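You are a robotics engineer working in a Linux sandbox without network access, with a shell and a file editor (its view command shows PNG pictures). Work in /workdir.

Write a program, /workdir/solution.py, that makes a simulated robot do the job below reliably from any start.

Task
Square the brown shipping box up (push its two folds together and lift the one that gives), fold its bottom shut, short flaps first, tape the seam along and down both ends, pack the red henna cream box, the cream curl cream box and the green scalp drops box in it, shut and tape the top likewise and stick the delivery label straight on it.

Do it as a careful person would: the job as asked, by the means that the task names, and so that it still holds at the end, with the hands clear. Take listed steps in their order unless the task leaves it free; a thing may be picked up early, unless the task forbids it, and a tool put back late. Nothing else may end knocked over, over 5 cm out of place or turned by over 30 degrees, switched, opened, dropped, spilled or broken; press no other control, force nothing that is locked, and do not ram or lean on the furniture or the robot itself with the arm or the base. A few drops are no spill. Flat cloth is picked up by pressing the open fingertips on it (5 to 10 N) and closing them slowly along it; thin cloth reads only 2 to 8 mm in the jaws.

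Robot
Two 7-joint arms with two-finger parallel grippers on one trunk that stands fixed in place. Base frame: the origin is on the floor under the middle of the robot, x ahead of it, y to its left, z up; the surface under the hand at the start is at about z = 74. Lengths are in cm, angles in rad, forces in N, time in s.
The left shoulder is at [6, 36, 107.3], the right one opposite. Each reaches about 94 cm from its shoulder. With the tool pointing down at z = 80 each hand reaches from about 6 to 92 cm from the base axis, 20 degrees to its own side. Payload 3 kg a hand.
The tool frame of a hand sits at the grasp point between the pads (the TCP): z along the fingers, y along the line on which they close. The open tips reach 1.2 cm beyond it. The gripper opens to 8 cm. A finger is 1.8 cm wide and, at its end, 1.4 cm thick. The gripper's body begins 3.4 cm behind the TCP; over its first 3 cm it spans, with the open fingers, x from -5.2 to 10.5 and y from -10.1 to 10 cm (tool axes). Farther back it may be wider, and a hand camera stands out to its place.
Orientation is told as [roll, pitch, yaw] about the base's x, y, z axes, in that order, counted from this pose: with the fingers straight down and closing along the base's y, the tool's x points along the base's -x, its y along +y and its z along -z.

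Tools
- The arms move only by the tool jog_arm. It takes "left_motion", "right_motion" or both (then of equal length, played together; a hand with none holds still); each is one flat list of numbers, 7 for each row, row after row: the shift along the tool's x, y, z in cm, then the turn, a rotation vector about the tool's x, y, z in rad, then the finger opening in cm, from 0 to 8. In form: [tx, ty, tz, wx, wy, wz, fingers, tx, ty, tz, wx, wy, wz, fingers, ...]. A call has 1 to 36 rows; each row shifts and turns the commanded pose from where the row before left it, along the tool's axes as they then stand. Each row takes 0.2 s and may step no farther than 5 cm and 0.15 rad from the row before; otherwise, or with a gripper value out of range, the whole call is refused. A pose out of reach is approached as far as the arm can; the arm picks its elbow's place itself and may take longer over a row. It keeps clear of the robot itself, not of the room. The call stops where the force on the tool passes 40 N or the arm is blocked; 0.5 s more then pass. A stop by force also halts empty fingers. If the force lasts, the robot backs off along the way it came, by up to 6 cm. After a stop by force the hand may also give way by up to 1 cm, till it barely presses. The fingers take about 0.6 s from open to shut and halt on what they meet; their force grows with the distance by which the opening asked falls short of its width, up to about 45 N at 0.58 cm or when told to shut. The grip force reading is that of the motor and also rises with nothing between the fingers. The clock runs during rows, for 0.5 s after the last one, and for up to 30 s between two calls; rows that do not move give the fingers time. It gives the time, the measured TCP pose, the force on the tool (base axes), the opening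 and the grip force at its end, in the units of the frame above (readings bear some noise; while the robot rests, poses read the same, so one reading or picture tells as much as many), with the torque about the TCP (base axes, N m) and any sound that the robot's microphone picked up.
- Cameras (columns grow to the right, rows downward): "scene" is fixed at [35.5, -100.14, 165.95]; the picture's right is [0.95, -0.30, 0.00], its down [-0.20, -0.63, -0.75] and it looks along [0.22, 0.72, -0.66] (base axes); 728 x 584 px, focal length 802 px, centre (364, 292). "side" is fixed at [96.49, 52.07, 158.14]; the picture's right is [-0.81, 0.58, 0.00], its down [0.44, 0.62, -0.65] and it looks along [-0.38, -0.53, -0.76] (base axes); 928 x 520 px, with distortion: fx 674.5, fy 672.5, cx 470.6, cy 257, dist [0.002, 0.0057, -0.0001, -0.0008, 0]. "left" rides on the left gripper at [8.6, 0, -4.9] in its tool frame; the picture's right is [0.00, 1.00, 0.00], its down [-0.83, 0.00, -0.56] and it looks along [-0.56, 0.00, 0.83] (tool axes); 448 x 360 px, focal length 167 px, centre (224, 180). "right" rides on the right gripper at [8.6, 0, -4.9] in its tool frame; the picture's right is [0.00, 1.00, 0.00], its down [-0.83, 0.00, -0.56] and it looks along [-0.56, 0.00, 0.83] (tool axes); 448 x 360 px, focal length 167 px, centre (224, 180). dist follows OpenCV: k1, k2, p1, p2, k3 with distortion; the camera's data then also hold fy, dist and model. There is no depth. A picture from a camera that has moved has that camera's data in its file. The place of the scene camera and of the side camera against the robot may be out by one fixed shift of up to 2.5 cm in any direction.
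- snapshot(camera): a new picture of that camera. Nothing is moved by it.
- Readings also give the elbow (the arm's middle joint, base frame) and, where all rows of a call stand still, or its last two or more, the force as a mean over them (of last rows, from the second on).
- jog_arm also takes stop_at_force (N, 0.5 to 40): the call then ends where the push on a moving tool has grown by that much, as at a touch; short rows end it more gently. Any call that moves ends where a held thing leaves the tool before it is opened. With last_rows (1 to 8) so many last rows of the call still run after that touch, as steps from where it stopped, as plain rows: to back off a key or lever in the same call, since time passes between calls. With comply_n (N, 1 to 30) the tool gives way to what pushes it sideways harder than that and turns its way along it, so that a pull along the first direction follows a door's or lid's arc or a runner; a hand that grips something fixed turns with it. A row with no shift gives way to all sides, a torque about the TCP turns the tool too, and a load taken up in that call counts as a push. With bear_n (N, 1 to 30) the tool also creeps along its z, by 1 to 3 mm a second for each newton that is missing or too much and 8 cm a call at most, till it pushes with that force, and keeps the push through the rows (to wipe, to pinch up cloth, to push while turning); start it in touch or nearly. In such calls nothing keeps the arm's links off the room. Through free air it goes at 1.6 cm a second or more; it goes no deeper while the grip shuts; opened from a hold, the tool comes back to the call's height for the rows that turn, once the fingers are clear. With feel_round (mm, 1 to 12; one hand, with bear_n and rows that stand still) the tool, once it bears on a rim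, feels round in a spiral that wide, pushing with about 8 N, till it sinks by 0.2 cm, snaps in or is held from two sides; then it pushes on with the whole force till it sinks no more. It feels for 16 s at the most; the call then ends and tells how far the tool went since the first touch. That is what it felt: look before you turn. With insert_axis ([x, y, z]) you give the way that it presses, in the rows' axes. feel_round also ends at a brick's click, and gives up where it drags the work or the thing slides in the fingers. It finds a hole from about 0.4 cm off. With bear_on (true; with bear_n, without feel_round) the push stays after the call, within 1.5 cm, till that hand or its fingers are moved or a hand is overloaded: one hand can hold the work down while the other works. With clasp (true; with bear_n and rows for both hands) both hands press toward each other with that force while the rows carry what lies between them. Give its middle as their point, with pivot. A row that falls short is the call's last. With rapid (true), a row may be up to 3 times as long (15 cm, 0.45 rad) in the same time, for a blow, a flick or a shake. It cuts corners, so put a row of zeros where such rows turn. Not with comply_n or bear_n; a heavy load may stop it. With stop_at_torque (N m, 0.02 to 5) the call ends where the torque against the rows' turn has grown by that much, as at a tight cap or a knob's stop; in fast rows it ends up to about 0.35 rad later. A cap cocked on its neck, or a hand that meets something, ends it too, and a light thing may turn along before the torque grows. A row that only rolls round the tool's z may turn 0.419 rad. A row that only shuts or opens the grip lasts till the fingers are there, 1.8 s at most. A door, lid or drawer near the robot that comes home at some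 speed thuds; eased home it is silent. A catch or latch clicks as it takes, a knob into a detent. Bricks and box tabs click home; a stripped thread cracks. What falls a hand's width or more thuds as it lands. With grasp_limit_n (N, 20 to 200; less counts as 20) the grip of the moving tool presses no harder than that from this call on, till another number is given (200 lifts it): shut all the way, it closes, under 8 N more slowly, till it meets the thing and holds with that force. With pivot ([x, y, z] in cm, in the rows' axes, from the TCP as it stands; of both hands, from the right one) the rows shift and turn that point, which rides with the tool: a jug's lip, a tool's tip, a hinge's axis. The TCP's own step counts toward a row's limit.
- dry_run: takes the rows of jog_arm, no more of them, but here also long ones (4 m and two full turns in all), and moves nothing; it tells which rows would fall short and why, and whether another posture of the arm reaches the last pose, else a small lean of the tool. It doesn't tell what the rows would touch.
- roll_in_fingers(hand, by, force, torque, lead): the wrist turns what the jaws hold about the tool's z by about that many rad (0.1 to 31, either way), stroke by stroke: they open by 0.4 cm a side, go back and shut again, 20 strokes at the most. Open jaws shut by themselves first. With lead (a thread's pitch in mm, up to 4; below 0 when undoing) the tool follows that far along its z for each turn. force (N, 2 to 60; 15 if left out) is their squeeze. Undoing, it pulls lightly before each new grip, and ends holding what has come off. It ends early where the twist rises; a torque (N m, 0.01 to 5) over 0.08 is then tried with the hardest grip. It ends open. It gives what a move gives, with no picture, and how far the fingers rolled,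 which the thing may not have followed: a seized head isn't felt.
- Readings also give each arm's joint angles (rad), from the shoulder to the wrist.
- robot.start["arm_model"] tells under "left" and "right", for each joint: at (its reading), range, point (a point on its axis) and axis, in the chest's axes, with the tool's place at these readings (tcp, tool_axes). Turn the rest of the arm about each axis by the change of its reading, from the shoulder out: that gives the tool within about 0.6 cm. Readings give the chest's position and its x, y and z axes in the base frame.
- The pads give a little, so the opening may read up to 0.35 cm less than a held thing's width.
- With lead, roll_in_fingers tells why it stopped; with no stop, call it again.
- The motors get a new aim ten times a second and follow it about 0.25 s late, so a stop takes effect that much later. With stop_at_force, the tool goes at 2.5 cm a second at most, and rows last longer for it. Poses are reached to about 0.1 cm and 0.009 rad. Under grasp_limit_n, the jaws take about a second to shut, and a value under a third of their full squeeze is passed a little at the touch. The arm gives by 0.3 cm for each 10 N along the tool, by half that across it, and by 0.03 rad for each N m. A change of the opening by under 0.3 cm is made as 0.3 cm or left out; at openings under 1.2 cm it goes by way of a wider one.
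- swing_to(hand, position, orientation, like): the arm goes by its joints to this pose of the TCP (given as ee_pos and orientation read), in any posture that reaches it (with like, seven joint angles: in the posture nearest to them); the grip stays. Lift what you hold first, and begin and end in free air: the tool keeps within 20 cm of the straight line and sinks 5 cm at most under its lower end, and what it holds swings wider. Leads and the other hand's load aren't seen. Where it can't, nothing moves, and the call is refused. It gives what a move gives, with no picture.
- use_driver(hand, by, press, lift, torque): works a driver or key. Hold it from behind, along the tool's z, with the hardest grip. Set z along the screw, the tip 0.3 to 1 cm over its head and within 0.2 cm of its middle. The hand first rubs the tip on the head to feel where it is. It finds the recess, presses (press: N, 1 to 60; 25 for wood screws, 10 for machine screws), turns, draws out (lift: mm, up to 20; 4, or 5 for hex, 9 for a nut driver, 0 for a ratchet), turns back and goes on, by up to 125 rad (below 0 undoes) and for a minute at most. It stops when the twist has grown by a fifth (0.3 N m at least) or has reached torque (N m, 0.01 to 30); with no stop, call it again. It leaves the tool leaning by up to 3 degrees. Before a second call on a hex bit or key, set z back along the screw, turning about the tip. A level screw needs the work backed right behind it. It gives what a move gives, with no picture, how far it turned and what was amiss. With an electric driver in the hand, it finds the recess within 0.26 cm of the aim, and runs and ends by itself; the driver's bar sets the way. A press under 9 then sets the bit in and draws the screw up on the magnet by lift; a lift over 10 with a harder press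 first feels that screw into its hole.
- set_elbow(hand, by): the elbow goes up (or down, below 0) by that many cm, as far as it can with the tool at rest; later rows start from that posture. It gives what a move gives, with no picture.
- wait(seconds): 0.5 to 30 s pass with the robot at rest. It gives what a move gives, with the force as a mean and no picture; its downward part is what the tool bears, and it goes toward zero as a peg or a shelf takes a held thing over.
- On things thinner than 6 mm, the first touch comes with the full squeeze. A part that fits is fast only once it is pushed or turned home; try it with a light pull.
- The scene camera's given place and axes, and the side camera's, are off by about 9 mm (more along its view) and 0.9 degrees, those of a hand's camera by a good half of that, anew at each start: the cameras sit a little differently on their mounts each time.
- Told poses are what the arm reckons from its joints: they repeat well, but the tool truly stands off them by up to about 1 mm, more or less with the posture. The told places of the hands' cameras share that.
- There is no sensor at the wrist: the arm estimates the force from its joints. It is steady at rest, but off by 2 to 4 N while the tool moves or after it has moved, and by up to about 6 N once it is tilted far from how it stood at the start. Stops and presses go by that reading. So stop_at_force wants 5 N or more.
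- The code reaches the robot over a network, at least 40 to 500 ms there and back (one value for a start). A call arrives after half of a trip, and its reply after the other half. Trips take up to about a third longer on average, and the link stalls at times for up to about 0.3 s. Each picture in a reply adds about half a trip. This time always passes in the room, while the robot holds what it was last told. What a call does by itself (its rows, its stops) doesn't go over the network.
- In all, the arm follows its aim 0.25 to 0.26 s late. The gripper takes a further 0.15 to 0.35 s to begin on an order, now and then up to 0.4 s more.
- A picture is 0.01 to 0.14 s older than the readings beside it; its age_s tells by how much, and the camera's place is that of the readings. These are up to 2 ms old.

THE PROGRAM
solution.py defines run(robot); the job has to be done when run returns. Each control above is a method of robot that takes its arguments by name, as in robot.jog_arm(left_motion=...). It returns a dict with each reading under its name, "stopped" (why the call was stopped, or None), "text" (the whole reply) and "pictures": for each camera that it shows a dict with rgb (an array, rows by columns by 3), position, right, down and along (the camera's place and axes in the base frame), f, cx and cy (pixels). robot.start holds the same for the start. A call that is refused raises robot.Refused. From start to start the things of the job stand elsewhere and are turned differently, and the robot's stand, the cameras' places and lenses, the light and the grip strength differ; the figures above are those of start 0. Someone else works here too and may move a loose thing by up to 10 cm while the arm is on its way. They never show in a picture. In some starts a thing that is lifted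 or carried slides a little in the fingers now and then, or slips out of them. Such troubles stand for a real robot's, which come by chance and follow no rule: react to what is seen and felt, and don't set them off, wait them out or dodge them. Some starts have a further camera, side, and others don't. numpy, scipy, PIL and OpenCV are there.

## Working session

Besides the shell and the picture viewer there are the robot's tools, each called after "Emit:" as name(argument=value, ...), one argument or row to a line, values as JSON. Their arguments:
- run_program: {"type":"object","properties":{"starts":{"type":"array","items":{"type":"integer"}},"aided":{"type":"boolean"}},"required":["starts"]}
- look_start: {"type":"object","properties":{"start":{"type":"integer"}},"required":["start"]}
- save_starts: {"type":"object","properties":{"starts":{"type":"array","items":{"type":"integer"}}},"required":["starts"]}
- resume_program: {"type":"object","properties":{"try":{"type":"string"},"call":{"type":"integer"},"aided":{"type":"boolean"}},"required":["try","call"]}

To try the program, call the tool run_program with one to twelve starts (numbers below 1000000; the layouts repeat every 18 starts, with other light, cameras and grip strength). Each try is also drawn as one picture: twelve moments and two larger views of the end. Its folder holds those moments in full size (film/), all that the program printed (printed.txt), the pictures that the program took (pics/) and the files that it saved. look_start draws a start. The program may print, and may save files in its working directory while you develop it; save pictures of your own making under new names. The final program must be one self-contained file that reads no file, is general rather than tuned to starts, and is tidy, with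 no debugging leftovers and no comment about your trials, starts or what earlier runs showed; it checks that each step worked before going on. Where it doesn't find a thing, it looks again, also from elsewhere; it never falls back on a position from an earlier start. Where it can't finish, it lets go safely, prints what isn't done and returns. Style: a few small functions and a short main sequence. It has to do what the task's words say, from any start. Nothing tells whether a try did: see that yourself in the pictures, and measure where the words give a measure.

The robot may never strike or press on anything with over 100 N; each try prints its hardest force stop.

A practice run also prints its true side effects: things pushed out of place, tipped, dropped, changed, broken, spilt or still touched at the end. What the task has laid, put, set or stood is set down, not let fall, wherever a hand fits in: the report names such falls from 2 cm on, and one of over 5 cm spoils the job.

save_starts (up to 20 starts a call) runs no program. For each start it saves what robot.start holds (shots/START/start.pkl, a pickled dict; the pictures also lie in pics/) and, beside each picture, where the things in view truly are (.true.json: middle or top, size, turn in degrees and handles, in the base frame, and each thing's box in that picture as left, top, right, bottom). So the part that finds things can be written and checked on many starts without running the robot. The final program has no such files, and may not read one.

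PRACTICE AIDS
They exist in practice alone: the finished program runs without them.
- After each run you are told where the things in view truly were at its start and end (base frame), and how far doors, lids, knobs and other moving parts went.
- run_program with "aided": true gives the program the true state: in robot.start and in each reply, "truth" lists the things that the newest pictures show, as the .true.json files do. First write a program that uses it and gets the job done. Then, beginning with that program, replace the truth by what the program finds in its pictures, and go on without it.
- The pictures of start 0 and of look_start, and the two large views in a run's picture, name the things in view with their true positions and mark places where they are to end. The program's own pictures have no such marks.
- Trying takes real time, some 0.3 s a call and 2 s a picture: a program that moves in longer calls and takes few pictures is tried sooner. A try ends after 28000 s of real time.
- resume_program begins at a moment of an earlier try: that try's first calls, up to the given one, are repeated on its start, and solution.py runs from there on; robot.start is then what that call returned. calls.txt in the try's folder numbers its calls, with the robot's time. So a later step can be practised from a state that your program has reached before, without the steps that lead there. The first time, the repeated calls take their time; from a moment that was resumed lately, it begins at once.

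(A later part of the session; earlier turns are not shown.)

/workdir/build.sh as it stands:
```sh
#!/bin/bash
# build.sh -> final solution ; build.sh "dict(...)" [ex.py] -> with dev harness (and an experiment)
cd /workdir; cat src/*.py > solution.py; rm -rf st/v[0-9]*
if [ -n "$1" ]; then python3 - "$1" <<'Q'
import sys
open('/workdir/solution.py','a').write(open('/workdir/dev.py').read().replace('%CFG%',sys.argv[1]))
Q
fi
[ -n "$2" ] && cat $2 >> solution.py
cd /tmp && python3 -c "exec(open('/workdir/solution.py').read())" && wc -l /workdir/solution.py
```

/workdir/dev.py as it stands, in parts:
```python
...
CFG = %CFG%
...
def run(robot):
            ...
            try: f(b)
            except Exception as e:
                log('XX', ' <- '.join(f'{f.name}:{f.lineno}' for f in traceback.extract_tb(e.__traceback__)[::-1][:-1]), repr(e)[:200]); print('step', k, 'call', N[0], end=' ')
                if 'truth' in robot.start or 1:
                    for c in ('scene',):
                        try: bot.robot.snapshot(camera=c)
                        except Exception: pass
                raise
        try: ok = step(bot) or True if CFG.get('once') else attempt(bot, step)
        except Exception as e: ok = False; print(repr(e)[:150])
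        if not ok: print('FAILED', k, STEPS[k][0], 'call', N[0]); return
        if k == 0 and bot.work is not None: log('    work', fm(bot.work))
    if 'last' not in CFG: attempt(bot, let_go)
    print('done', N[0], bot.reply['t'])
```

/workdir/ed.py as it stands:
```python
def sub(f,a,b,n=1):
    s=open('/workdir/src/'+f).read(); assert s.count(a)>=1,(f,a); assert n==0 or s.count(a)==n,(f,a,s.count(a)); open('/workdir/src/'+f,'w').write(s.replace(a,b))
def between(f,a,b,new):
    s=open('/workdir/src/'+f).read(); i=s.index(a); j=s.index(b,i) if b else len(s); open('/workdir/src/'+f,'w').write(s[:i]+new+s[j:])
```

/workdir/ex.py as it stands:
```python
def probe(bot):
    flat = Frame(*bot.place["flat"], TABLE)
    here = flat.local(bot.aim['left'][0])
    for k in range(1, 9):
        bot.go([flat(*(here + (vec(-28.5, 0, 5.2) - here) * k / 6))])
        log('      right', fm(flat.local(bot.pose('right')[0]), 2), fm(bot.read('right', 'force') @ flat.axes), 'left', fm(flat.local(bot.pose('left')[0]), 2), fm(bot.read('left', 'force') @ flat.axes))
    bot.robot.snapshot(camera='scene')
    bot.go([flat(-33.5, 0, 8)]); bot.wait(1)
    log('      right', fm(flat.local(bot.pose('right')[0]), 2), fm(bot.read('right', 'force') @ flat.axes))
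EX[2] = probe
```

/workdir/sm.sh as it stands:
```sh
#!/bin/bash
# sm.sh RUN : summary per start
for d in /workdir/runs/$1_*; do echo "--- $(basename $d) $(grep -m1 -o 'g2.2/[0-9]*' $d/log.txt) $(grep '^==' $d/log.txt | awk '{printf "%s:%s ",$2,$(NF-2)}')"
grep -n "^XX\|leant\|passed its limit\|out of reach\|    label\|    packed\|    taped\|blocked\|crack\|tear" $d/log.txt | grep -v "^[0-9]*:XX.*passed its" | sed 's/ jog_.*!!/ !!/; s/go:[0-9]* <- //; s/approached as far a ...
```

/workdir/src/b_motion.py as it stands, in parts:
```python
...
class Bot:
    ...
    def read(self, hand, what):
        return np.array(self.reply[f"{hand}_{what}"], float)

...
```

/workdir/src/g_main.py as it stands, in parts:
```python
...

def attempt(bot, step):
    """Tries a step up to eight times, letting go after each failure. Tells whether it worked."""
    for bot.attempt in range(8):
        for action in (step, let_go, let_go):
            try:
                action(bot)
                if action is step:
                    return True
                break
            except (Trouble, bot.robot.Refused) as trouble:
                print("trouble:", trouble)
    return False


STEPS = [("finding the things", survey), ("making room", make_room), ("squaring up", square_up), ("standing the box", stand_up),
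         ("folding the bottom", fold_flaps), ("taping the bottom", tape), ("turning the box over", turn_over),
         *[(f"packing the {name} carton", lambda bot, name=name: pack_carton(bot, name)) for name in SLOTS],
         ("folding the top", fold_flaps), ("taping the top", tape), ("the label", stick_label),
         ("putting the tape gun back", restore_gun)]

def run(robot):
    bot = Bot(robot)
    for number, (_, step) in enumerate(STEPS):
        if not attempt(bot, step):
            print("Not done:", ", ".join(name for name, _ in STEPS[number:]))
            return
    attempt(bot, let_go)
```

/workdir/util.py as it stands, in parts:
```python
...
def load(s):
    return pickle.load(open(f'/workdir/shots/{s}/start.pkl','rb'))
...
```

```bash
cd /workdir && python3 - <<'E'
import json,glob
L=[l.split() for l in open('runs/099_start200/calls.txt')]
P=sorted(glob.glob('runs/099_start200/pics/*.json')); S=[l for l in L if l[3]=='snapshot']; P=P[len(P)-len(S):]
M={l[0]:p for l,p in zip(S,P)}
out=[];t=0
for l in L:
    s=l[3][:2]
    if l[3]=='snapshot':
        c=json.load(open(M[l[0]])); s='[%s %s %.0f,%.0f,%.0f]'%(l[0],M[l[0]].split('_')[-1][0],*c['position'])
    elif s=='jo': s='%.0f'%(float(l[1])-t)
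    t=float(l[1]); out.append(s)
print(' '.join(out))
E
./sm.sh 100 150
```

```text
2 [2 l 39,25,113] [3 r 39,-48,113] 3 [5 l 53,3,106] [6 r 58,-21,106] 3 [8 l 54,3,111] [9 r 53,-40,111] 3 [11 l 60,21,105] [12 r 60,-51,105] 3 [14 l 65,9,103] [15 r 66,-34,103] 13 1 4 [19 l 39,25,98] 2 [21 l 40,25,89] 1 2 2 2 1 3 2 2 2 [31 l 58,32,97] 1 1 3 [35 l 50,2,98] 2 [37 l 50,2,89] 1 2 2 2 1 4 2 2 2 [47 l 39,32,97] 2 1 3 [51 r 64,-29,106] 2 [53 r 64,-29,96] 2 3 2 6 2 [59 r 45,-14,105] 2 3 [62 l 60,18,104] [63 r 48,-43,104] 1 [65 l 60,18,96] [66 r 48,-43,96] 2 4 2 8 1 4 2 3 4 4 2 1 7 3 4 1 3 [84 l 52,27,113] [85 r 52,-35,113] 6 6 2 2 7 3 2 2 1 3 [96 l 51,16,112] [97 r 51,-46,113] 2 2 [100 l 50,16,112] [101 r 50,-46,113] 4 6 3 wa 2 1 2 [109 l 50,17,112] [110 r 50,-46,113] 4 5 1 wa 2 1 2 [118 l 51,16,112] [119 r 51,-46,113] sw sw 1 3 [124 l 51,16,112] [125 r 51,-46,113] 4 2 6 2 1 2 [132 l 50,15,112] [133 r 50,-47,113] sw sw 1 2 [138 r 41,-47,104] 2 [140 r 40,-48,95] 1 8 2 2 2 4 2 6 2 3 2 3 4 2 8 3 2 7 3 4 4 2 2 2 [165 r 39,-47,98] 1 3 [168 l 51,16,112] [169 r 51,-46,113] 5 [171 l 27,-25,111] 5 [173 r 83,-13,111] 3 1 2 [177 l 52,16,112] [178 r 51,-46,112] 5 2 4 2 2 3 [185 l 52,17,112] [186 r 51,-46,112] sw sw 2 1 5 1 1 3 2 4 1 2 2 sw sw 1 3 [204 l 51,16,104] [205 r 51,-46,104] 2 2 [208 l 51,16,104] [209 r 51,-46,104] 4 1 3 [213 l 77,22,98] 2 [215 l 77,22,89] 2 2 2 2 2 4 1 3 2 2 2 2 1 [229 l 57,-9,102] 1 4 [232 l 51,16,104] [233 r 51,-46,104] 4 2 2 [237 l 58,32,98] 2 [239 l 58,32,90] 1 2 2 2 1 3 2 3 2 2 2 1 1 [253 l 57,-9,102] 1 3 [256 l 50,17,104] [257 r 51,-46,104] 4 1 3 [261 l 38,33,98] 2 [263 l 38,33,89] 1 2 2 2 2 3 sw sw 1 3 [274 l 50,17,104] [275 r 50,-45,104] 2 2 [278 l 57,-9,102] 4 [280 l 39,25,119] [281 r 39,-48,119] 3 [283 l 53,4,112] [284 r 58,-21,112] 3 [286 l 53,3,117] [287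 r 53,-40,117] 3 [289 l 60,21,111] [290 r 60,-50,111] 3 [292 l 65,10,109] [293 r 66,-34,109] 5 1 5 [297 l 38,33,98] 2 [299 l 38,33,89] 1 2 2 2 1 4 1 2 2 2 2 1 1 [313 l 57,-9,102] 1 3 [316 l 50,17,104] [317 r 50,-45,104] 5 5 4 wa 2 1 3 [325 l 50,17,104] [326 r 50,-45,104] 3 5 1 wa 2 1 3 [334 l 50,17,104] [335 r 50,-45,104] sw sw 1 3 [340 l 50,17,104] [341 r 50,-45,104] 5 2 6 2 1 2 [348 l 51,15,104] [349 r 51,-47,104] sw sw 1 2 [354 r 40,-48,104] 2 [356 r 40,-47,95] 2 8 2 3 2 4 2 7 2 3 2 3 4 2 8 3 2 7 4 4 4 2 2 2 [381 r 39,-47,98] 1 3 [384 l 52,16,104] [385 r 51,-47,104] 5 [387 l 27,-25,103] 5 [389 r 83,-14,103] 3 1 2 [393 l 52,16,104] [394 r 52,-46,104] sw sw 3 2 [399 l 68,17,95] 3 3 2 4 [404 l 66,16,100] 4 3 2 4 sw sw 3 [412 r 51,-23,98] 1 2 1 1 2 1 1 2 1 1 2 1 1 2 1 2 [429 r 50,-23,98] 2 2 2 sw sw
--- 100_start200 g2.2/31 0:0 1:15 2:59 3:85 4:97 5:119 6:238 7:269 8:293 9:317 10:341 11:363 12:418 13:457 
XX take_gun:1107 <- tape:1203 Trouble('the gun slipped out of the hand')
    taped False
    taped True
P -2.8,0 89.8 0.91 | P 1.9,0 90.5 0.94 | P 0,0 90.7 0.88 | 
    taped True
    label -0.2,-3.9 0 1.0
    label -0.2,-3.9 0 1.0
--- 100_start202 g2.2/41 0:0 1:15 2:115 3:141 4:153 5:176 6:232 7:300 8:324 9:397 10:421 11:443 12:498 13:545 
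XX pick:812 <- clear_zone:840 <- make_room:853 Trouble('the cream slipped out of the hand')
XX pick:810 <- clear_zone:840 <- make_room:853 Trouble('the cream carton was not gripped')
XX put_gun_back:1112 <- tape:1205 Trouble('the gun slipped out of the hand')
    taped True
P -2.9,-0.1 89.7 0.89 | 
XX pick:812 <- pack_carton:1260 <- <lambda>:1383 Trouble('the cream slipped out of the hand')
P 2.0,0.5 89.0 0.34 | P 1.7,0.2 88.9 0.98 | P -0.2,0 90.1 0.76 | 
    taped True
    label 0.1,-4.3 0 1.0
    label 0.1,-4.3 0 1.0
```

```bash
cd /workdir && cat > solution.py <<'E'
def run(robot):
    def show(R):
        print(R['text'][:520].replace('\n',' | ')); print([(t['name'],t['centre'],t['yaw'],t.get('tilt')) for t in R.get('truth',[]) if 'henna' in t['name']])
    show(robot.start); show(robot.snapshot(camera='left'))
    show(robot.jog_arm(left_motion=[0,0,0,0,0,0,0]*3, grasp_limit_n=20)); robot.snapshot(camera='left')
E
```

```text
(no output)
```

Emit:
resume_program(
  try="099_start200",
  call=265,
  aided=true,
)

```text
start 200: the program ran to its end; ended at 548 s after 3 calls; force stops 0; side effects: order henna is still touched; picture: runs/101_start200/film.png
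truly, at the start (base frame, cm): brown shipping box middle [70.6, -16.3, 74.2], turned -79.0 degrees; red henna cream box middle [55.9, 2.2, 75.8], turned -84.0 degrees; brown shipping box inside top [66.2, -17.2, 82.8], turned -79.0 degrees; cream curl cream box middle [44.5, 21.7, 75.9], turned -123.0 degrees; green scalp drops box middle [70.7, 22.1, 75.8], turned 92.0 degrees; delivery label middle [80.2, 10.6, 81.5], turned -77.0 degrees; brown shipping box front bottom flap middle [61.4, -18.1, 74.2], turned to 0.0 degrees (shut 90.0, open 0.0); brown shipping box left bottom flap middle [61.1, -14.6, 74.9], turned to 0.0 degrees (shut 90.0, open 0.0); brown shipping box left wall middle [69.9, -12.9, 74.9], turned to 2.0 degrees (shut 90.0, open 0.0); brown shipping box back bottom flap middle [64.5, -34.8, 75.2], turned to 0.0 degrees (shut 90.0, open 0.0); brown shipping box back wall middle [73.8, -33.0, 75.2], turned to 178.0 degrees (shut 90.0, open 0.0); brown shipping box right bottom flap middle [65.6, -38.1, 74.5], turned to -0.0 degrees (shut 90.0, open 0.0); brown shipping box left top flap middle [78.7, -11.2, 74.9], turned to 0.0 degrees (shut 90.0, open 0.0); brown shipping box right wall middle [74.4, -36.5, 74.5], turned to 2.0 degrees (shut 90.0, open 0.0); brown shipping box front top flap middle [79.8, -14.6, 74.2], turned to 0.0 degrees (shut 90.0, open 0.0); brown shipping box back top flap middle [83.0, -31.2, 75.2], turned to 0.0 degrees (shut 90.0, open 0.0)
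truly, at the end (base frame, cm): brown shipping box middle [52.0, -22.8, 79.2], turned 161.0 degrees; red henna cream box middle [44.5, 32.7, 75.8], turned -89.0 degrees; brown shipping box inside top [54.8, -14.6, 74.8], turned 161.0 degrees; cream curl cream box middle [56.7, -15.2, 76.5], turned 161.0 degrees; green scalp drops box middle [51.6, -13.2, 76.5], turned 162.0 degrees; delivery label middle [80.2, 10.6, 81.5], turned -77.0 degrees; brown shipping box front top flap middle [52.0, -22.8, 88.6], turned to 0.7 degrees (shut 90.0, open 0.0); red tape gun middle [52.8, -49.0, 76.9], turned -13.0 degrees; brown shipping box left top flap middle [66.0, -18.5, 88.2], turned to 0.0 degrees (shut 90.0, open 0.0); brown shipping box back wall middle [57.0, -6.2, 79.2], turned to 92.2 degrees (shut 90.0, open 0.0); brown shipping box back top flap middle [57.0, -6.2, 88.6], turned to -0.7 degrees (shut 90.0, open 0.0); label feeder middle [82.8, 11.2, 77.7], turned -77.0 degrees; brown shipping box right top flap middle [43.0, -10.6, 88.2], turned to 0.0 degrees (shut 90.0, open 0.0); brown shipping box right wall middle [43.0, -10.6, 79.2], turned to 87.8 degrees (shut 90.0, open 0.0); brown shipping box back bottom flap middle [55.6, -10.3, 74.2], turned to 90.2 degrees (shut 90.0, open 0.0); brown shipping box right bottom flap middle [47.1, -11.8, 74.6], turned to 90.0 degrees (shut 90.0, open 0.0)
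truly, parts that move: brown shipping box front bottom flap turns from 90 (shut) to 0 (open) degrees: 0 at the start, -4.3 to 90.3 on the way, 90.2 at the end; brown shipping box left bottom flap turns from 90 (shut) to 0 (open) degrees: 0 at the start, 0 to 146.6 on the way, 90 at the end; brown shipping box left wall turns from 90 (shut) to 0 (open) degrees: 2 at the start, 2 to 100.5 on the way, 87.8 at the end; brown shipping box back bottom flap turns from 90 (shut) to 0 (open) degrees: 0 at the start, -7.5 to 90.5 on the way, 90.2 at the end; brown shipping box back wall turns from 90 (shut) to 0 (open) degrees: 178 at the start, 79.5 to 178 on the way, 92.2 at the end; brown shipping box right bottom flap turns from 90 (shut) to 0 (open) degrees: -0 at the start, -0 to 145.7 on the way, 90 at the end; brown shipping box left top flap turns from 90 (shut) to 0 (open) degrees: 0 at the start, 0 to 0 on the way, 0 at the end; brown shipping box right wall turns from 90 (shut) to 0 (open) degrees: 2 at the start, 2 to 100.5 on the way, 87.8 at the end
t: 545.3 | left_ee_pos: [47.14, 32.68, 77.07] | left_orientation: [0.002, -0.005, 0.004] | left_force: [0.9, 1.0, 2.1] | left_ft_torque: [-0.31, 0.11, 0.2] | left_finger_gap: 6.91 | left_grip_force: 0.0 | left_joint angles: [0.195, 0.34, -0.08, 2.644, 0.157, 0.154, -0.031] | left_elbow: [24.11, 33.1, 134.31] | right_ee_pos: [48.0, -47.95, 108.02] | right_orientation: [-0.004, -0.002, -0.002] | right_force: [-0.3, -1.0, 1.0] | right_ft_torque: [0.32, -0.14, -0.07] | right_finger_gap: 7.99 | right_grip_force: 0.2 | right_joint angles: [-0.099, -0
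[('red henna cream box', [44.5, 32.6, 75.8], -90.0, 0)]
taken
[('red henna cream box', [44.5, 32.6, 75.8], -90.0, 0)]
t: 547.9 | left_ee_pos: [47.14, 32.68, 77.09] | left_orientation: [0.002, -0.007, 0.003] | left_force: [1.2, 1.2, 1.9] | left_mean force: [0.83, 0.99, 2.2] | left_ft_torque: [-0.29, 0.03, 0.2] | left_finger_gap: 5.04 | left_grip_force: 16.4 | left_joint angles: [0.197, 0.34, -0.08, 2.646, 0.157, 0.152, -0.03] | left_elbow: [24.11, 33.1, 134.31] | right_ee_pos: [48.0, -47.94, 108.02] | right_orientation: [-0.004, -0.002, -0.002] | right_force: [-0.4, -1.0, 1.1] | right_mean force: [-0.36, -1.05, 1.02] | right_ft_torque: [0.3, -0.16, -0.08] | rig
[('red henna cream box', [44.5, 32.7, 75.8], -89.0, 0)]
```

```bash
cd /workdir && cat > solution.py <<'E'
def run(robot):
    def show(R):
        print(R['stopped'], R['text'][:420].replace('\n',' | ')); print([(t['name'],t['centre'],t['yaw'],t.get('tilt')) for t in R.get('truth',[]) if 'henna' in t['name']])
    show(robot.start); robot.snapshot(camera='left')
E
```

```text
(no output)
```

Emit:
resume_program(
  try="099_start200",
  call=266,
  aided=true,
)

```text
start 200: the program ran to its end; ended at 547 s after 1 calls; force stops 1, the hardest at 40 N; side effects: order henna is still touched; picture: runs/102_start200/film.png
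truly, at the start (base frame, cm): brown shipping box middle [70.6, -16.3, 74.2], turned -79.0 degrees; red henna cream box middle [55.9, 2.2, 75.8], turned -84.0 degrees; brown shipping box inside top [66.2, -17.2, 82.8], turned -79.0 degrees; cream curl cream box middle [44.5, 21.7, 75.9], turned -123.0 degrees; green scalp drops box middle [70.7, 22.1, 75.8], turned 92.0 degrees; delivery label middle [80.2, 10.6, 81.5], turned -77.0 degrees; brown shipping box front bottom flap middle [61.4, -18.1, 74.2], turned to 0.0 degrees (shut 90.0, open 0.0); brown shipping box left bottom flap middle [61.1, -14.6, 74.9], turned to 0.0 degrees (shut 90.0, open 0.0); brown shipping box left wall middle [69.9, -12.9, 74.9], turned to 2.0 degrees (shut 90.0, open 0.0); brown shipping box back bottom flap middle [64.5, -34.8, 75.2], turned to 0.0 degrees (shut 90.0, open 0.0); brown shipping box back wall middle [73.8, -33.0, 75.2], turned to 178.0 degrees (shut 90.0, open 0.0); brown shipping box right bottom flap middle [65.6, -38.1, 74.5], turned to -0.0 degrees (shut 90.0, open 0.0); brown shipping box left top flap middle [78.7, -11.2, 74.9], turned to 0.0 degrees (shut 90.0, open 0.0); brown shipping box right wall middle [74.4, -36.5, 74.5], turned to 2.0 degrees (shut 90.0, open 0.0); brown shipping box front top flap middle [79.8, -14.6, 74.2], turned to 0.0 degrees (shut 90.0, open 0.0); brown shipping box back top flap middle [83.0, -31.2, 75.2], turned to 0.0 degrees (shut 90.0, open 0.0)
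truly, at the end (base frame, cm): brown shipping box middle [52.0, -22.8, 79.2], turned 161.0 degrees; red henna cream box middle [44.5, 32.7, 75.8], turned -90.0 degrees; delivery label middle [80.2, 10.6, 81.5], turned -77.0 degrees; brown shipping box front top flap middle [52.0, -22.8, 88.6], turned to 0.7 degrees (shut 90.0, open 0.0); red tape gun middle [52.8, -49.0, 76.9], turned -13.0 degrees; brown shipping box left top flap middle [66.0, -18.5, 88.2], turned to 0.0 degrees (shut 90.0, open 0.0); brown shipping box back wall middle [57.0, -6.2, 79.2], turned to 92.2 degrees (shut 90.0, open 0.0); brown shipping box back top flap middle [57.0, -6.2, 88.6], turned to -0.7 degrees (shut 90.0, open 0.0); label feeder middle [82.8, 11.2, 77.7], turned -77.0 degrees; brown shipping box right top flap middle [43.0, -10.6, 88.2], turned to 0.0 degrees (shut 90.0, open 0.0); brown shipping box right wall middle [43.0, -10.6, 79.2], turned to 87.8 degrees (shut 90.0, open 0.0); brown shipping box left wall middle [66.0, -18.5, 79.2], turned to 87.8 degrees (shut 90.0, open 0.0)
truly, parts that move: brown shipping box front bottom flap turns from 90 (shut) to 0 (open) degrees: 0 at the start, 0 to 0 on the way, 0 at the end; brown shipping box left bottom flap turns from 90 (shut) to 0 (open) degrees: 0 at the start, 0 to 0 on the way, 0 at the end; brown shipping box left wall turns from 90 (shut) to 0 (open) degrees: 2 at the start, 2 to 87.8 on the way, 87.8 at the end; brown shipping box back bottom flap turns from 90 (shut) to 0 (open) degrees: 0 at the start, 0 to 0 on the way, 0 at the end; brown shipping box back wall turns from 90 (shut) to 0 (open) degrees: 178 at the start, 92.2 to 178 on the way, 92.2 at the end; brown shipping box right bottom flap turns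 from 90 (shut) to 0 (open) degrees: -0 at the start, -0 to -0 on the way, -0 at the end; brown shipping box left top flap turns from 90 (shut) to 0 (open) degrees: 0 at the start, 0 to 0 on the way, 0 at the end; brown shipping box right wall turns from 90 (shut) to 0 (open) degrees: 2 at the start, 2 to 87.8 on the way, 87.8 at the end
stopped in row 1 (left hand): the force on the tool passed its limit at 40 N (the readings are from after the stop); the commanded pose is now the measured one t: 546.8 | left_ee_pos: [47.13, 32.67, 77.1] | left_orientation: [0.003, -0.005, 0.004] | left_force: [0.8, 1.0, 2.2] | left_mean force: [0.62, 1.07, 2.83] | left_ft_torque: [-0.32, 0.03, 0.05] | left_finger_gap: 5.04 | left_grip_force: 17.1 | left_joint angles: [0.201, 0.34, -0.084, 2.646, 0.155, 0.154, -0.03] | left_elbow: [24.09, 33.01, 134.42] | right_ee_pos: [48.01, -47.95, 107.99] | right_orientation: [-0.003, -0.002, -0.002] | right_
[('red henna cream box', [44.5, 32.7, 75.8], -90.0, 0)]
```

```bash
cd /workdir && python3 - <<'E'
exec(open('ed.py').read())
sub('g_main.py', "def attempt(bot, step):", "def attempt(bot, name, step):")
sub('g_main.py', 'print("trouble:", trouble)', 'print(f"Trouble with {name}: {trouble}")')
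sub('g_main.py', '''    for number, (_, step) in enumerate(STEPS):
        if not attempt(bot, step):''', '''    for number, step in enumerate(STEPS):
        if not attempt(bot, *step):''')
sub('g_main.py', '''         ("putting the tape gun back", restore_gun)]''', '''         ("putting the tape gun back", restore_gun), ("taking the hands clear", let_go)]''')
sub('g_main.py', '''            return
    attempt(bot, let_go)
''', '''            return
''')
s=open('dev.py').read().replace("else attempt(bot, step)","else attempt(bot, STEPS[k][0], step)").replace("    if 'last' not in CFG: attempt(bot, let_go)\n","")
open('dev.py','w').write(s)
E
tail -32 src/g_main.py; cat src/c_vision.py src/d_plan.py
```

```text
    with suppress(Trouble):
        bot.go(*[[bot.raised(hand, TABLE + 34), grip(8)] for hand in HANDS], step=3)
    bot.home(*HANDS)


def attempt(bot, name, step):
    """Tries a step up to eight times, letting go after each failure. Tells whether it worked."""
    for bot.attempt in range(8):
        for action in (step, let_go, let_go):
            try:
                action(bot)
                if action is step:
                    return True
                break
            except (Trouble, bot.robot.Refused) as trouble:
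                print(f"Trouble with {name}: {trouble}")
    return False


STEPS = [("finding the things", survey), ("making room", make_room), ("squaring up", square_up), ("standing the box", stand_up),
         ("folding the bottom", fold_flaps), ("taping the bottom", tape), ("turning the box over", turn_over),
         *[(f"packing the {name} carton", lambda bot, name=name: pack_carton(bot, name)) for name in SLOTS],
         ("folding the top", fold_flaps), ("taping the top", tape), ("the label", stick_label),
         ("putting the tape gun back", restore_gun), ("taking the hands clear", let_go)]


def run(robot):
    bot = Bot(robot)
    for number, step in enumerate(STEPS):
        if not attempt(bot, *step):
            print("Not done:", ", ".join(name for name, _ in STEPS[number:]))
            return


# ---------------------------------------------------------------- vision

# Ranges of log(red / green), log(blue / green) and log(green), all relative to the table's colour.
COLOURS = {"table": ((-.08, .08), (-.12, .09), (-1.2, 1)), "card": ((.25, .5), (-.42, -.08), (-2, 1)),
           "red": ((.33, 9), (-.07, 1), (-2, 1)), "cream": ((.16, .29), (-.08, .075), (-.1, 2)),
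           "green": ((-9, -.1), (-9, 0), (-1.2, 1)), "white": ((.1, .22), (.085, .25), (.1, 2)),
           "tape": ((.33, 1), (-2, -.42), (-2, 1))}
CELL, CORNER = .5, vec(15, -95)         # the map of the table
WIDE = (16, 9, 5, 3, 2)                 # how far edges are sought, in pixels, from a rough guess on
GRID = np.stack(np.meshgrid(*[c + CELL * np.arange(n) for c, n in zip(CORNER, (190, 320))], indexing="ij"), -1)


def table_colour(pictures):
    pixels = np.vstack([p["rgb"][:220:3, ::3].reshape(-1, 3) for p in pictures]) + 4.
    greenish = (pixels[:, 1] > 1.02 * pixels[:, 0]) & (pixels[:, 1] > pixels[:, 2]) & (pixels[:, 1] > 50)
    return np.median(pixels[greenish], 0)


class View:
    """A hand camera's picture. mount is the camera's error of place and axes, shared by its views."""

    def __init__(self, hand, picture, table, mount):
        self.hand, self.mount = hand, mount
        self.place = vec(*picture["position"])
        self.axes = Rotation.from_matrix(np.c_[picture["right"], picture["down"], picture["along"]]).as_matrix()
        self.focal, self.centre = vec(picture["f"], picture.get("fy", picture["f"])), vec(picture["cx"], picture["cy"])
        image = picture["rgb"].astype(np.float32)
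        if picture.get("dist") is not None:
            image = cv2.undistort(image, np.r_[np.c_[np.diag(self.focal), self.centre], [[0, 0, 1]]], vec(*picture["dist"]))
        self.rgb = (cv2.GaussianBlur(image, (0, 0), .7) + 4) / table.astype(np.float32)
        self.limit = vec(image.shape[1], self.project(picture["fingertips"])[1]) - 4

    def mask(self, colour):
        red, green, blue = np.log(self.rgb).transpose(2, 0, 1)
        tests = zip((red - green, blue - green, green), COLOURS[colour])
        return np.all([(low < value) & (value < high) for value, (low, high) in tests], 0).astype(np.float32)

    def contrast(self, colour):
        """A picture in which a thing of that colour is brighter than what lies round it."""
        warmth = self.rgb[..., 0] - self.rgb[..., 1]
        return {"green": -warmth, "white": self.rgb[..., 2] - .3}.get(colour, warmth)

    def project(self, points, mount=None):
        mount = self.mount if mount is None else mount
        local = ((points - self.place) @ self.axes - mount[:3]) @ rot(np.radians(mount[3:]))
        return self.centre - .5 + self.focal * local[..., :2] / np.maximum(local[..., 2:], .5)

    def shows(self, pixels):
        """Which of the pixels lie in the picture, above the fingers."""
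        return ((pixels > 3) & (pixels < self.limit)).all(-1)


def sample(image, pixels):
    return map_coordinates(image, [pixels[..., 1], pixels[..., 0]], order=1, mode="nearest")


def share(views, colour, points):
    """For each point, the share of the views of it that show the colour there, and their number."""
    hits, count = np.zeros((2, *points.shape[:-1]))
    for view in views:
        pixels = view.project(points)
        seen = view.shows(pixels)
        hits += seen * sample(view.mask(colour), pixels)
        count += seen
    return hits / np.maximum(count, 1), count


def level(z):
    return np.dstack([GRID, np.full(GRID.shape[:2], z)])


def search(views, layers, yaws, near=None):
    """Yields the poses on the table that best show a pattern of (colour, height, weight of x and y) layers."""
    maps = [share(views, colour, level(z))[0].astype(np.float32) for colour, z, _ in layers]
    offsets = np.stack(np.meshgrid(*[CELL * np.arange(-56, 57)] * 2, indexing="ij"), -1)
    scores = []
    for yaw in yaws:
        kernels = [weight(*np.moveaxis(offsets @ rz(yaw)[:2, :2], -1, 0)).astype(np.float32) for _, _, weight in layers]
        scores.append(np.mean([cv2.filter2D(m, -1, k / k[k > 0].sum(), borderType=cv2.BORDER_CONSTANT)
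                               for m, k in zip(maps, kernels)], 0))
    best = np.max(scores, 0) * (GRID[..., 0] < 96 if near is None else norm(GRID - near[:2], axis=-1) < 16)
    for _ in range(3):
        cell = np.unravel_index(best.argmax(), best.shape)
        yield vec(*GRID[cell], yaws[np.argmax([score[cell] for score in scores])])
        best[norm(GRID - GRID[cell], axis=-1) < 7] = 0


def patch(length, width, centre=(0, 0), rim=2.5):
    """A weight that is 1 on a rectangle and negative round it."""
    def weight(x, y):
        outside = np.maximum(abs(x - centre[0]) - length / 2, abs(y - centre[1]) - width / 2)
        return np.where(outside < 0, 1, -.5 * (outside < rim))
    return weight


def outline(view, parts):
    """Points along the silhouette of convex parts: corner numbers, the share between them, and the normals."""
    pixels, first = view.project(np.vstack(parts)), np.cumsum([0] + [len(part) for part in parts])
    hulls = [a + cv2.convexHull(pixels[a:b].astype(np.float32), returnPoints=False)[:, 0] for a, b in zip(first, first[1:])]
    rows = []
    for hull in hulls:
        for i, j in zip(hull, np.roll(hull, -1)):
            length = norm(pixels[j] - pixels[i])
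            if 1 < length < 2000:
                normal = (pixels[j] - pixels[i])[::-1] * (1, -1) / length
                rows += [(i, j, t, *normal) for t in np.linspace(0, 1, 3 + int(min(length / 5, 60)))[1:-1]]
    rows = np.reshape(rows, (-1, 5))
    at = view.project(between(parts, rows))
    keep = view.shows(at)
    for hull in hulls:
        corners, edges = pixels[hull], pixels[np.roll(hull, -1)] - pixels[hull]
        offsets = (at + .3 * rows[:, 3:])[:, None] - corners
        keep &= (offsets[..., 0] * edges[:, 1] - offsets[..., 1] * edges[:, 0] > 0).any(1)
    return rows[keep]


def between(parts, rows):
    corners = np.vstack(parts)
    return corners[rows[:, 0].astype(int)] * (1 - rows[:, 2:3]) + corners[rows[:, 1].astype(int)] * rows[:, 2:3]


def find_edges(view, colour, parts, reach):
    """Looks across the silhouette for the thing's edge. Gives the rows with one, its pixels, and the rows' number."""
    rows = outline(view, parts)
    at, steps = view.project(between(parts, rows)), np.arange(-reach - 1.5, reach + 1.6, .5)
    profile = sample(view.contrast(colour), at[:, None] + steps[:, None] * rows[:, None, 3:])
    drop = profile[:, :-6] - profile[:, 6:]
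    inner, each = (drop - .5 * abs(profile[:, 6:]))[:, 1:-1], np.arange(len(rows))
    peak = inner.argmax(1) + 1
    before, top, after = (drop[each, peak + k] for k in (-1, 0, 1))
    found = (inner.max(1) > .025) & (2 * top > before + after)
    shift = steps[peak + 3] + .5 * np.clip((after - before) / np.maximum(4 * top - 2 * before - 2 * after, 1e-6), -2, 2)
    return rows[found], (at + shift[:, None] * rows[:, 3:])[found], len(rows)


def fit(views, models, guesses, reaches=WIDE[1:], calibrate=False):
    """Fits models (colour, shape function) to their edges in the views.

    Gives their parameters and the share of each outline that lies on an edge. With calibrate
    the cameras' mounts are fitted too.
    """
    cuts = np.cumsum([len(guess) for guess in guesses])
    mounts = {view.hand: view.mount for view in views}
    start = np.concatenate([*guesses, *(mounts.values() if calibrate else ())])
    firmness = np.concatenate([np.where(np.arange(len(guess)) < 2, 1, .2) for guess in guesses] + [np.ones(len(start) - cuts[-1])])

    def errors(values):
        *poses, rest = np.split(values, cuts)
        trial = dict(zip(mounts, rest.reshape(-1, 6)))
        shapes = [shape(pose) for (_, shape), pose in zip(models, poses)]
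        return [((view.project(between(shapes[n], rows), trial.get(view.hand)) - pixels) * rows[:, 3:]).sum(1)
                for n, view, rows, pixels, _ in edges]

    def residuals(values, scale):
        error = np.concatenate(errors(values)) / scale
        return np.r_[scale * np.sign(error) * np.sqrt(np.log1p(error ** 2)), firmness * (values - start)]

    values = start
    for reach in reaches:
        poses = np.split(values, cuts)[:-1]
        edges = [(n, view, *find_edges(view, colour, shape(poses[n]), reach))
                 for n, (colour, shape) in enumerate(models) for view in views]
        values = start + least_squares(lambda step: residuals(start + step, reach / 4), values - start, method="lm",
                                       x_scale=1., max_nfev=15 * len(start)).x
        for mount, new in zip(mounts.values(), values[cuts[-1]:].reshape(-1, 6)):
            mount[:] = new
    good, total = np.zeros((2, len(models)))
    for (n, *_, count), error in zip(edges, errors(values)):
        good[n] += (abs(error) < 1.5).sum()
        total[n] += count
    return np.split(values, cuts)[:-1], good / np.maximum(total, 25)


# ---------------------------------------------------------------- the things

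def rigid(colour, *parts):
    return colour, lambda pose: [Frame(*pose, TABLE).world(part) for part in parts]


def disc(x, y, radius, zs):
    return np.array([rz(a) @ vec(radius, 0, z) + (x, y, 0) for a in range(0, 360, 15) for z in zs])


def carton_block(name):
    length, width, height = CARTONS[name]
    return block((-length / 2, length / 2), (-width / 2, width / 2), (0, height))


# The flat box has x toward the fold that gives and y toward its top flaps. The gun's origin is where it is
# gripped, with x toward its roller. The label has x toward the end that lies on the feeder.
ROLL = disc(8.92, 2.65, 5.33, (.5, 5.55))
HANDLE = np.vstack([block((-9.8, 2.8), (-.95, .95), (1.6, 4.25)), block((-9.3, 2.8), (-.45, .45), (1.1, 4.75))])
LABEL = block((-5.7, 5.7), (-3.8, 3.8), (0,))
MODELS = {name: rigid(name, carton_block(name)) for name in CARTONS}
MODELS["flat"] = rigid("card", block((-20.5, 3.5), (-13.6, 13.6), (0, .35)), block((-3.5, 20.5), (-13.6, 13.6), (1.05, 1.4)),
                       block((-20.5, -3.5), (-13.15, 13.15), (.45, .8)), block((3.5, 20.5), (-13.15, 13.15), (.3, .65)))
MODELS["label"] = rigid("white", LABEL + (0, 0, 7.5))
MODELS["gun"] = rigid("red", ROLL, HANDLE)
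PATTERNS = {name: ([(name, TABLE + size[2], patch(*size[:2]))], range(-90, 90, 10)) for name, size in CARTONS.items()}
PATTERNS["flat"] = [("card", TABLE + 1, patch(41, 27.2))], range(-180, 0, 4)
PATTERNS["label"] = [("white", TABLE + 7.5, patch(11.4, 7.6, rim=2))], range(-90, 90, 10)
PATTERNS["gun"] = [("red", TABLE + 4.4, patch(12, 2.4, (-3.8, 0), 2)), ("red", TABLE + 5.5, patch(6, 6, (8.9, 2.6), 2)),
                   ("tape", TABLE + 4.5, lambda x, y: 1. * (abs(np.hypot(x - 8.9, y - 2.6) - 4.6) < 1))], range(-180, 180, 8)

# How a tape gun that has fallen may lie: its roll, its pitch and the height of its handle. Each is a quarter turn from the next.
RESTS = {"gun upside down": (180, 0, 2.8), "gun on its back": (270, 21.5, 4.5), "fallen gun": (0, 0, 2.9)}


def resting(rest, points):
    roll, pitch, height = RESTS[rest]
    return (points - (0, 0, 2.9)) @ (ry(-pitch) @ rx(roll)).T + (0, 0, height)


MODELS |= {rest: rigid("red", resting(rest, ROLL), resting(rest, HANDLE)) for rest in RESTS}
PATTERNS |= {rest: ([PATTERNS["gun"][0][0], ("tape", TABLE + 5, patch(11, 9, resting(rest, ROLL).mean(0)[:2], 0))], range(-180, 180, 8))
             for rest in RESTS}


def box_parts(skew, flaps, lower_flaps):
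    """The walls and the flaps, from the middle of the rim. The upper flaps are those at -x, +x, -y and +y."""
    along, across, up = vec(1, 0, 0), rz(-skew)[:, 1], vec(0, 0, 1)
    parts = [np.vstack([block((-x, x), (-y, y), (-10.1, -.1)) for x, y in ((12, 8.72), (12.22, 8.1))]) @ [along, across, up]]
    hinges = [(-END * along - up / 4, -across, 7.9), (END * along - up / 4, across, 7.9),
              (-WALL * across, along, 11.6), (WALL * across, -along, 11.6)]
    for (middle, axis, half), angle in zip(hinges, flaps):
        flap, axes = block((-half, half), (-.17, .17), (0, 8.5)), [axis, np.cross(up, axis), up]
        parts += [middle + flap @ rx(angle) @ axes] + [(middle + flap @ axes) * (1, 1, -1) - 10.1 * up] * lower_flaps
    return parts


def fit_box(views, rim, pose):
    """Finds the box near a pose: x, y, yaw, skew and the upper flaps' angles. With no rim it lies on its side."""
    def shape(pose):
        parts = box_parts(pose[3], pose[4:], rim != UPRIGHT)
        if rim:
            return [Frame(*pose[:3], rim).world(part) for part in parts]
        return [Frame(*pose[:3], TABLE + .25 + WALL * cos(pose[3])).world((part + (0, 0, 5.05)) @ rx(-90)) for part in parts]

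    layers = ([("card", z, patch(24.6, 17.6)) for z in (TABLE + 1, rim - 1)] if rim else
              [("card", TABLE + .5 + WALL * cos(pose[3]) * (1 + k), patch(24.6, 27, (k * WALL * sin(pose[3]), 0))) for k in (-1, 1)])
    place = next(search(views, layers, pose[2] + np.arange(-40, 41, 8), pose))
    (rough,), _ = fit(views, [("card", shape)], [np.r_[place, pose[3:]]], WIDE[:3])
    (pose,), (quality,) = fit(views, [("card", shape)], [np.r_[rough[:4], pose[4:]]])
    return quality, pose


def orient_flat(views, pose):
    """Turns the flat box's pose by half a turn if the dark slots between its flaps lie the other way."""
    def brightness(x):
        ratios = []
        for view in views:
            lines = block((-12, -10, -8, 8, 10, 12), x + np.arange(-2, 2.1, .25), (1,))[:, [1, 0, 2]].reshape(6, -1, 3)
            pixels = view.project(Frame(*pose, TABLE).world(lines))
            values = sample(view.rgb[..., 1], pixels)[view.shows(pixels).all(1)]
            ratios += [line.min() / np.median(line) for line in values]
        return np.median(ratios or [.8])
    return turned(pose, wrap(pose[2] + 180 * (brightness(3.5) < brightness(-3.5)), -90))


# ---------------------------------------------------------------- planning where things go

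# Footprints are lists of rectangles (x from, x to, y from, y to), each in the frame of its thing.
FLAT = [(-20.5, 20.5, -13.6, 13.6)]
GUN = [(-10, 3, -1.2, 1.2), (3, 14.5, -4.7, 8), (14.5, 21, -4.7, 1)]
FALLEN_GUN = [(-10, 3, -1.2, 1.2), (3, 14.5, -6, 6), (14.5, 21, -3, 3)]
GUN_HAND = [(-4, 6, -10.2, 10.2), (-11, -4, -3, 3)]
FOREARM = [(-20, 7, -7, 7)]
PRESSING_HAND = [(-3.2, 5.2, -10.2, 10.2), (-10.5, -3.2, -3, 3)]
FEEDER = [(-3.4, 8.6, -5.9, 5.9), (-5.7, -3.4, -3.8, 3.8)]
LABEL_HAND = [(-21, -5.7, -5, 5), (-12, -4, -11, 11)]
GRIP_OFFSET = 2.65                      # a carton is held this far off its middle, so that the hand fits in the box
CARTON_HAND = [(-.8, 7.8, -10.2, 10.2), (-7.9, -.8, -3, 3)]
SQUARING_HANDS = [(-29.2, 26.3, -10.2, 10.2), (-36.5, 33.5, -2.5, 2.5)]
SQUARING_FINGERS = [(-29.5, 24, -4.5, 4.5), (-35.5, -17, -20.5, -10.5)]
BOX = [(-12.4, 12.4, -8.9, 8.9)]
FLIPPING = [(-14.5, 14.5, -22, 22), (-18, 18, -9, 9)]
TAPING = [(-36, 19, -4, 4), *BOX]
FOLD_YAW, TAPE_YAW, PACK_YAW = -25, 30, -19


def carton_print(name, fingers=False):
    length, width, _ = CARTONS[name]
    return [(GRIP_OFFSET - 1, GRIP_OFFSET + 1, -width / 2 - 2.3, width / 2 + 2.3) if fingers
            else (-length / 2, length / 2, -width / 2, width / 2)]


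def covered(pose, footprint):
    """The cells of the map under a footprint."""
    x, y, _ = np.moveaxis(Frame(*pose).local(level(0)), -1, 0)
    return np.any([(a < x) & (x < b) & (c < y) & (y < d) for a, b, c, d in footprint], 0)


def clearance(taken):
    """A map of the distance from the cells that are taken, negative within them."""
    return CELL * (distance_transform_edt(~taken) - distance_transform_edt(taken))


def crowding(room, poses, footprint, margin):
    """How far a footprint at each of the poses comes within the margin of what a clearance map shows."""
    points = np.concatenate([(np.linspace(a, b, int((b - a) / 2.5) + 2)[:, None]
                              + 1j * np.linspace(c, d, int((d - c) / 2.5) + 2)).ravel() for a, b, c, d in footprint])
    at = (poses[..., :2] - CORNER) @ [[1], [1j]] + np.exp(1j * np.radians(poses[..., 2:])) * points
    return np.maximum(margin - map_coordinates(room, [at.real / CELL, at.imag / CELL], order=1, mode="nearest").min(-1), 0)


def turned(poses, yaw):
    return poses * (1, 1, 0) + (0, 0, yaw)


def overreach(hand, poses, least, most):
    distance = norm(poses[..., :2] - SHOULDER[hand], axis=-1)
    return np.maximum(np.maximum(least - distance, distance - most), 0)


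def map_room(bot, views):
    """Maps how far each place is from an obstacle (room), from that or the table's edge (table), and the same without the gun (bare)."""
    part, count = share(views, "table", level(TABLE))
    gun, feeder = covered(bot.place["gun"], GUN), covered(bot.place["label"], FEEDER)
    loose = np.any([gun, covered(bot.place["flat"], FLAT)] + [covered(bot.place[n], carton_print(n)) for n in CARTONS], 0)
    free = (part * count > np.minimum(count / 2, 1.5)) | (clearance(loose) < 1.5)
    free = cv2.morphologyEx(free.astype(np.uint8), cv2.MORPH_CLOSE, np.ones((11, 11))) > 0
    bot.bare, bot.table = clearance(feeder | ~free), clearance(gun | feeder | ~free)
    bot.room = clearance(gun | feeder | ~free & (GRID[..., 0] > 62))


def choose_work_place(bot):
    """Where the box is to stand, and at which yaw it is to be turned over."""
    poses = block(range(47, 58), range(-23, -7), (PACK_YAW, -8, 4))
    cost = (crowding(bot.room, poses, FLIPPING, 2) + crowding(bot.table, poses, [(-14, 14, -9, 9)], 1)
            + overreach("left", poses, 0, 71.5) / 2)
    return poses[(10 * cost + norm((poses - (55, -15, PACK_YAW)) * (1, .7, .2), axis=1)).argmin()]


def choose_taping_place(bot):
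    """Where the tape gun has room at both ends of the box."""
    poses = block(range(53, 61), range(-25, -12), (TAPE_YAW,))
    cost = crowding(bot.room, poses, TAPING, 3) + overreach("right", poses, 52, 99) + overreach("left", poses, 0, 75) / 2
    return poses[(10 * cost + norm(poses[:, :2] - (55.5, -16), axis=1)).argmin()]


def label_hand(bot):
    """The left hand takes the label unless that is too far for it."""
    return "right" if overreach("left", Frame(*bot.place["label"]).world((-20, 0, 0)), 0, 78) else "left"


def choose_label_place(bot):
    """Where the shut box leaves room for the hand that takes the label."""
    now, yaws = bot.place["box"][:3], range(-35, 31 if label_hand(bot) == "left" else -19, 5)
    poses = block(range(46, 59), range(-28, -9), yaws)
    room = np.minimum(bot.table, clearance(covered(bot.place["label"], LABEL_HAND)))
    cost = crowding(room, poses, BOX, 2.5) + overreach("left", poses, 0, 75) / 2
    return poses[(10 * cost + norm((poses - now) * (1, 1, .1), axis=1)).argmin()]


def choose_box_path(bot, start, goal):
    """The poses through which the standing box gets to a goal by turns and two moves across its length."""
    paths = []
    for one, two in itertools.product((start[2], goal[2], FOLD_YAW, TAPE_YAW), repeat=2):
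        across = np.array([rz(one)[:, 1], rz(two)[:, 1]])
        lengths = np.linalg.solve(across @ across.T + .01 * np.eye(2), across @ (goal - start))
        middle, end = start + np.cumsum(lengths[:, None] * across, 0)
        stops = [start, turned(start, one), turned(middle, one), turned(middle, two), turned(end, two), turned(end, goal[2])]
        paths.append(np.linspace(stops[:-1], stops[1:], 7, axis=1).reshape(-1, 3))
    paths = np.array(paths)
    cost = crowding(bot.room, paths, BOX, 3) + crowding(bot.table, paths, BOX, 0) + overreach("left", paths, 0, 81)
    length = norm(np.diff(paths, axis=1) * (1, 1, .15), axis=2).sum(1)
    return paths[(10 * cost.max(1) + 25 * np.maximum(norm(paths[:, -1] - goal, axis=1) - 1.2, 0) + length).argmin()]


def choose_flat_path(bot):
    """The poses through which the flat box is slid to where both hands have room to square it up."""
    start = bot.place["flat"]
    goals = block(range(49, 64), range(-30, -6), range(-105, -79, 5))
    wrists = goals[:, :2] + 37.6 * np.c_[cos(goals[:, 2] - 100), sin(goals[:, 2] - 100)]    # of the hand that stands it up
    cost = (crowding(bot.table, goals, FLAT, 1) + crowding(bot.room, goals, FLAT, 3.5) + crowding(bot.room, goals, SQUARING_HANDS, 1.5)
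            + overreach("right", wrists, 15.5, 99))
    goal = goals[(10 * cost + norm((goals - (58, -23, -95)) * (1, .5, .15), axis=1)).argmin()]
    stops = block(range(42, 70, 2), range(-40, -7, 2), np.linspace(start[2], goal[2], 5))
    paths = np.concatenate([np.linspace(start, stops, 8, axis=1), np.linspace(stops, goal, 8, axis=1)[:, 1:]], 1)
    cost = crowding(bot.room, paths, FLAT, 2.5) ** 2 + crowding(bot.table, paths, FLAT, -7) ** 2
    length = norm(np.diff(paths, axis=1) * (1, 1, .3), axis=2).sum(1)
    return paths[(10 * cost.sum(1) + length).argmin()]


def work_zone(bot, path):
    """The cells that have to be free of cartons."""
    shifts = [*choose_box_path(bot, turned(bot.work, FOLD_YAW), bot.taping), *choose_box_path(bot, bot.taping, bot.work)]
    prints = [(path[-1], SQUARING_FINGERS), (bot.work, FLIPPING), (bot.taping, TAPING),
              *[(pose, FLAT) for pose in path], *[(pose, BOX) for pose in shifts]]
    return np.any([covered(*item) for item in prints], 0)


def neighbours(bot, name, flat=True):
    """A clearance map of the other things that lie loose on the table."""
    prints = {"box": BOX, **{other: carton_print(other) for other in CARTONS}, **({"flat": FLAT} if flat else {})}
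    others = [covered(bot.place[other][:3], prints[other]) for other in prints if other != name and other in bot.place]
    return clearance(np.any(others, 0))


def grasp_cost(bot, name, poses, margin=0):
    """How badly the left hand fits round a carton at poses whose yaw is the hand's."""
    room = np.minimum(bot.room, clearance(covered(bot.place["box"][:3], BOX))) if bot.rim else bot.room
    return (crowding(room, poses, CARTON_HAND, margin + .6)
            + crowding(neighbours(bot, name, False), poses, carton_print(name, True), margin)
            + np.maximum(abs(poses[:, 2] - WRIST["left"]) - 135, 0) / 5 + overreach("left", poses, 26, 78))


def choose_grasp(bot, name):
    """The carton's pose with the yaw that the hand is to take, and whether the hand fits there."""
    poses = np.array([turned(bot.place[name], wrap(bot.place[name][2] + half, WRIST["left"])) for half in (0, 180)])
    cost = grasp_cost(bot, name, poses)
    best = (cost + abs(poses[:, 2] - WRIST["left"]) / 1000).argmin()
    return poses[best], cost[best] < .3


def choose_nudge(bot, name):
    """A short slide that takes a carton to where the hand fits round it."""
    start, shifts = bot.place[name], block(range(-12, 13), range(-12, 13), (0,))
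    paths = np.linspace(start, start + shifts, 8, axis=1)
    cost = (crowding(np.minimum(bot.table, neighbours(bot, name)), paths, carton_print(name), .5).sum(1)
            + grasp_cost(bot, name, choose_grasp(bot, name)[0] + shifts, 1.5))
    return paths[(5 * cost + norm(shifts, axis=1)).argmin()]


def choose_gun_path(bot, rest):
    """A slide, as short as may be, that takes a fallen gun to where the right arm has room to grip it."""
    start, others = bot.place[rest], neighbours(bot, rest)
    goals, room = start + block(range(-30, 21, 2), range(-24, 21, 2), range(-60, 61, 30)), np.minimum(bot.bare, others)
    wrists = np.c_[goals[:, :2] - 7 * np.c_[cos(goals[:, 2]), sin(goals[:, 2])], np.zeros(len(goals))]
    paths = np.linspace(start, goals, 8, axis=1)
    cost = (crowding(room, paths, FALLEN_GUN, 0).mean(1) + crowding(room, goals, GUN_HAND, 1.5) + crowding(others, wrists, FOREARM, 2)
            + overreach("right", goals, 30, 76) + np.maximum(abs(wrap(goals[:, 2] - WRIST["right"])) - 130, 0) / 20)
    return paths[(10 * cost + norm((goals - start) * (1, 1, .2), axis=1)).argmin()]


def choose_parking(bot, name, zone):
    """A place for a carton outside the work zone."""
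    poses, footprint = block(np.arange(34, 76, 1.5), np.arange(4, 48, 1.5), range(-150, 1, 30)), carton_print(name)
    cost = (crowding(bot.table, poses, footprint, 3) + crowding(clearance(zone), poses, footprint, 2.5)
            + crowding(neighbours(bot, name), poses, footprint, 4) + grasp_cost(bot, name, poses, 1)
            + overreach("left", poses, 37, 99))
    return poses[(20 * cost + norm((poses - (52, 18, -90)) * (1, 1, .05), axis=1)).argmin()]
```

```bash
cd /workdir && ./build.sh && cp -r src bak/src_103; md5sum solution.py
```

```text
1393 /workdir/solution.py
0fdee17925fdf7200de8f97fc438a1f2  solution.py
```

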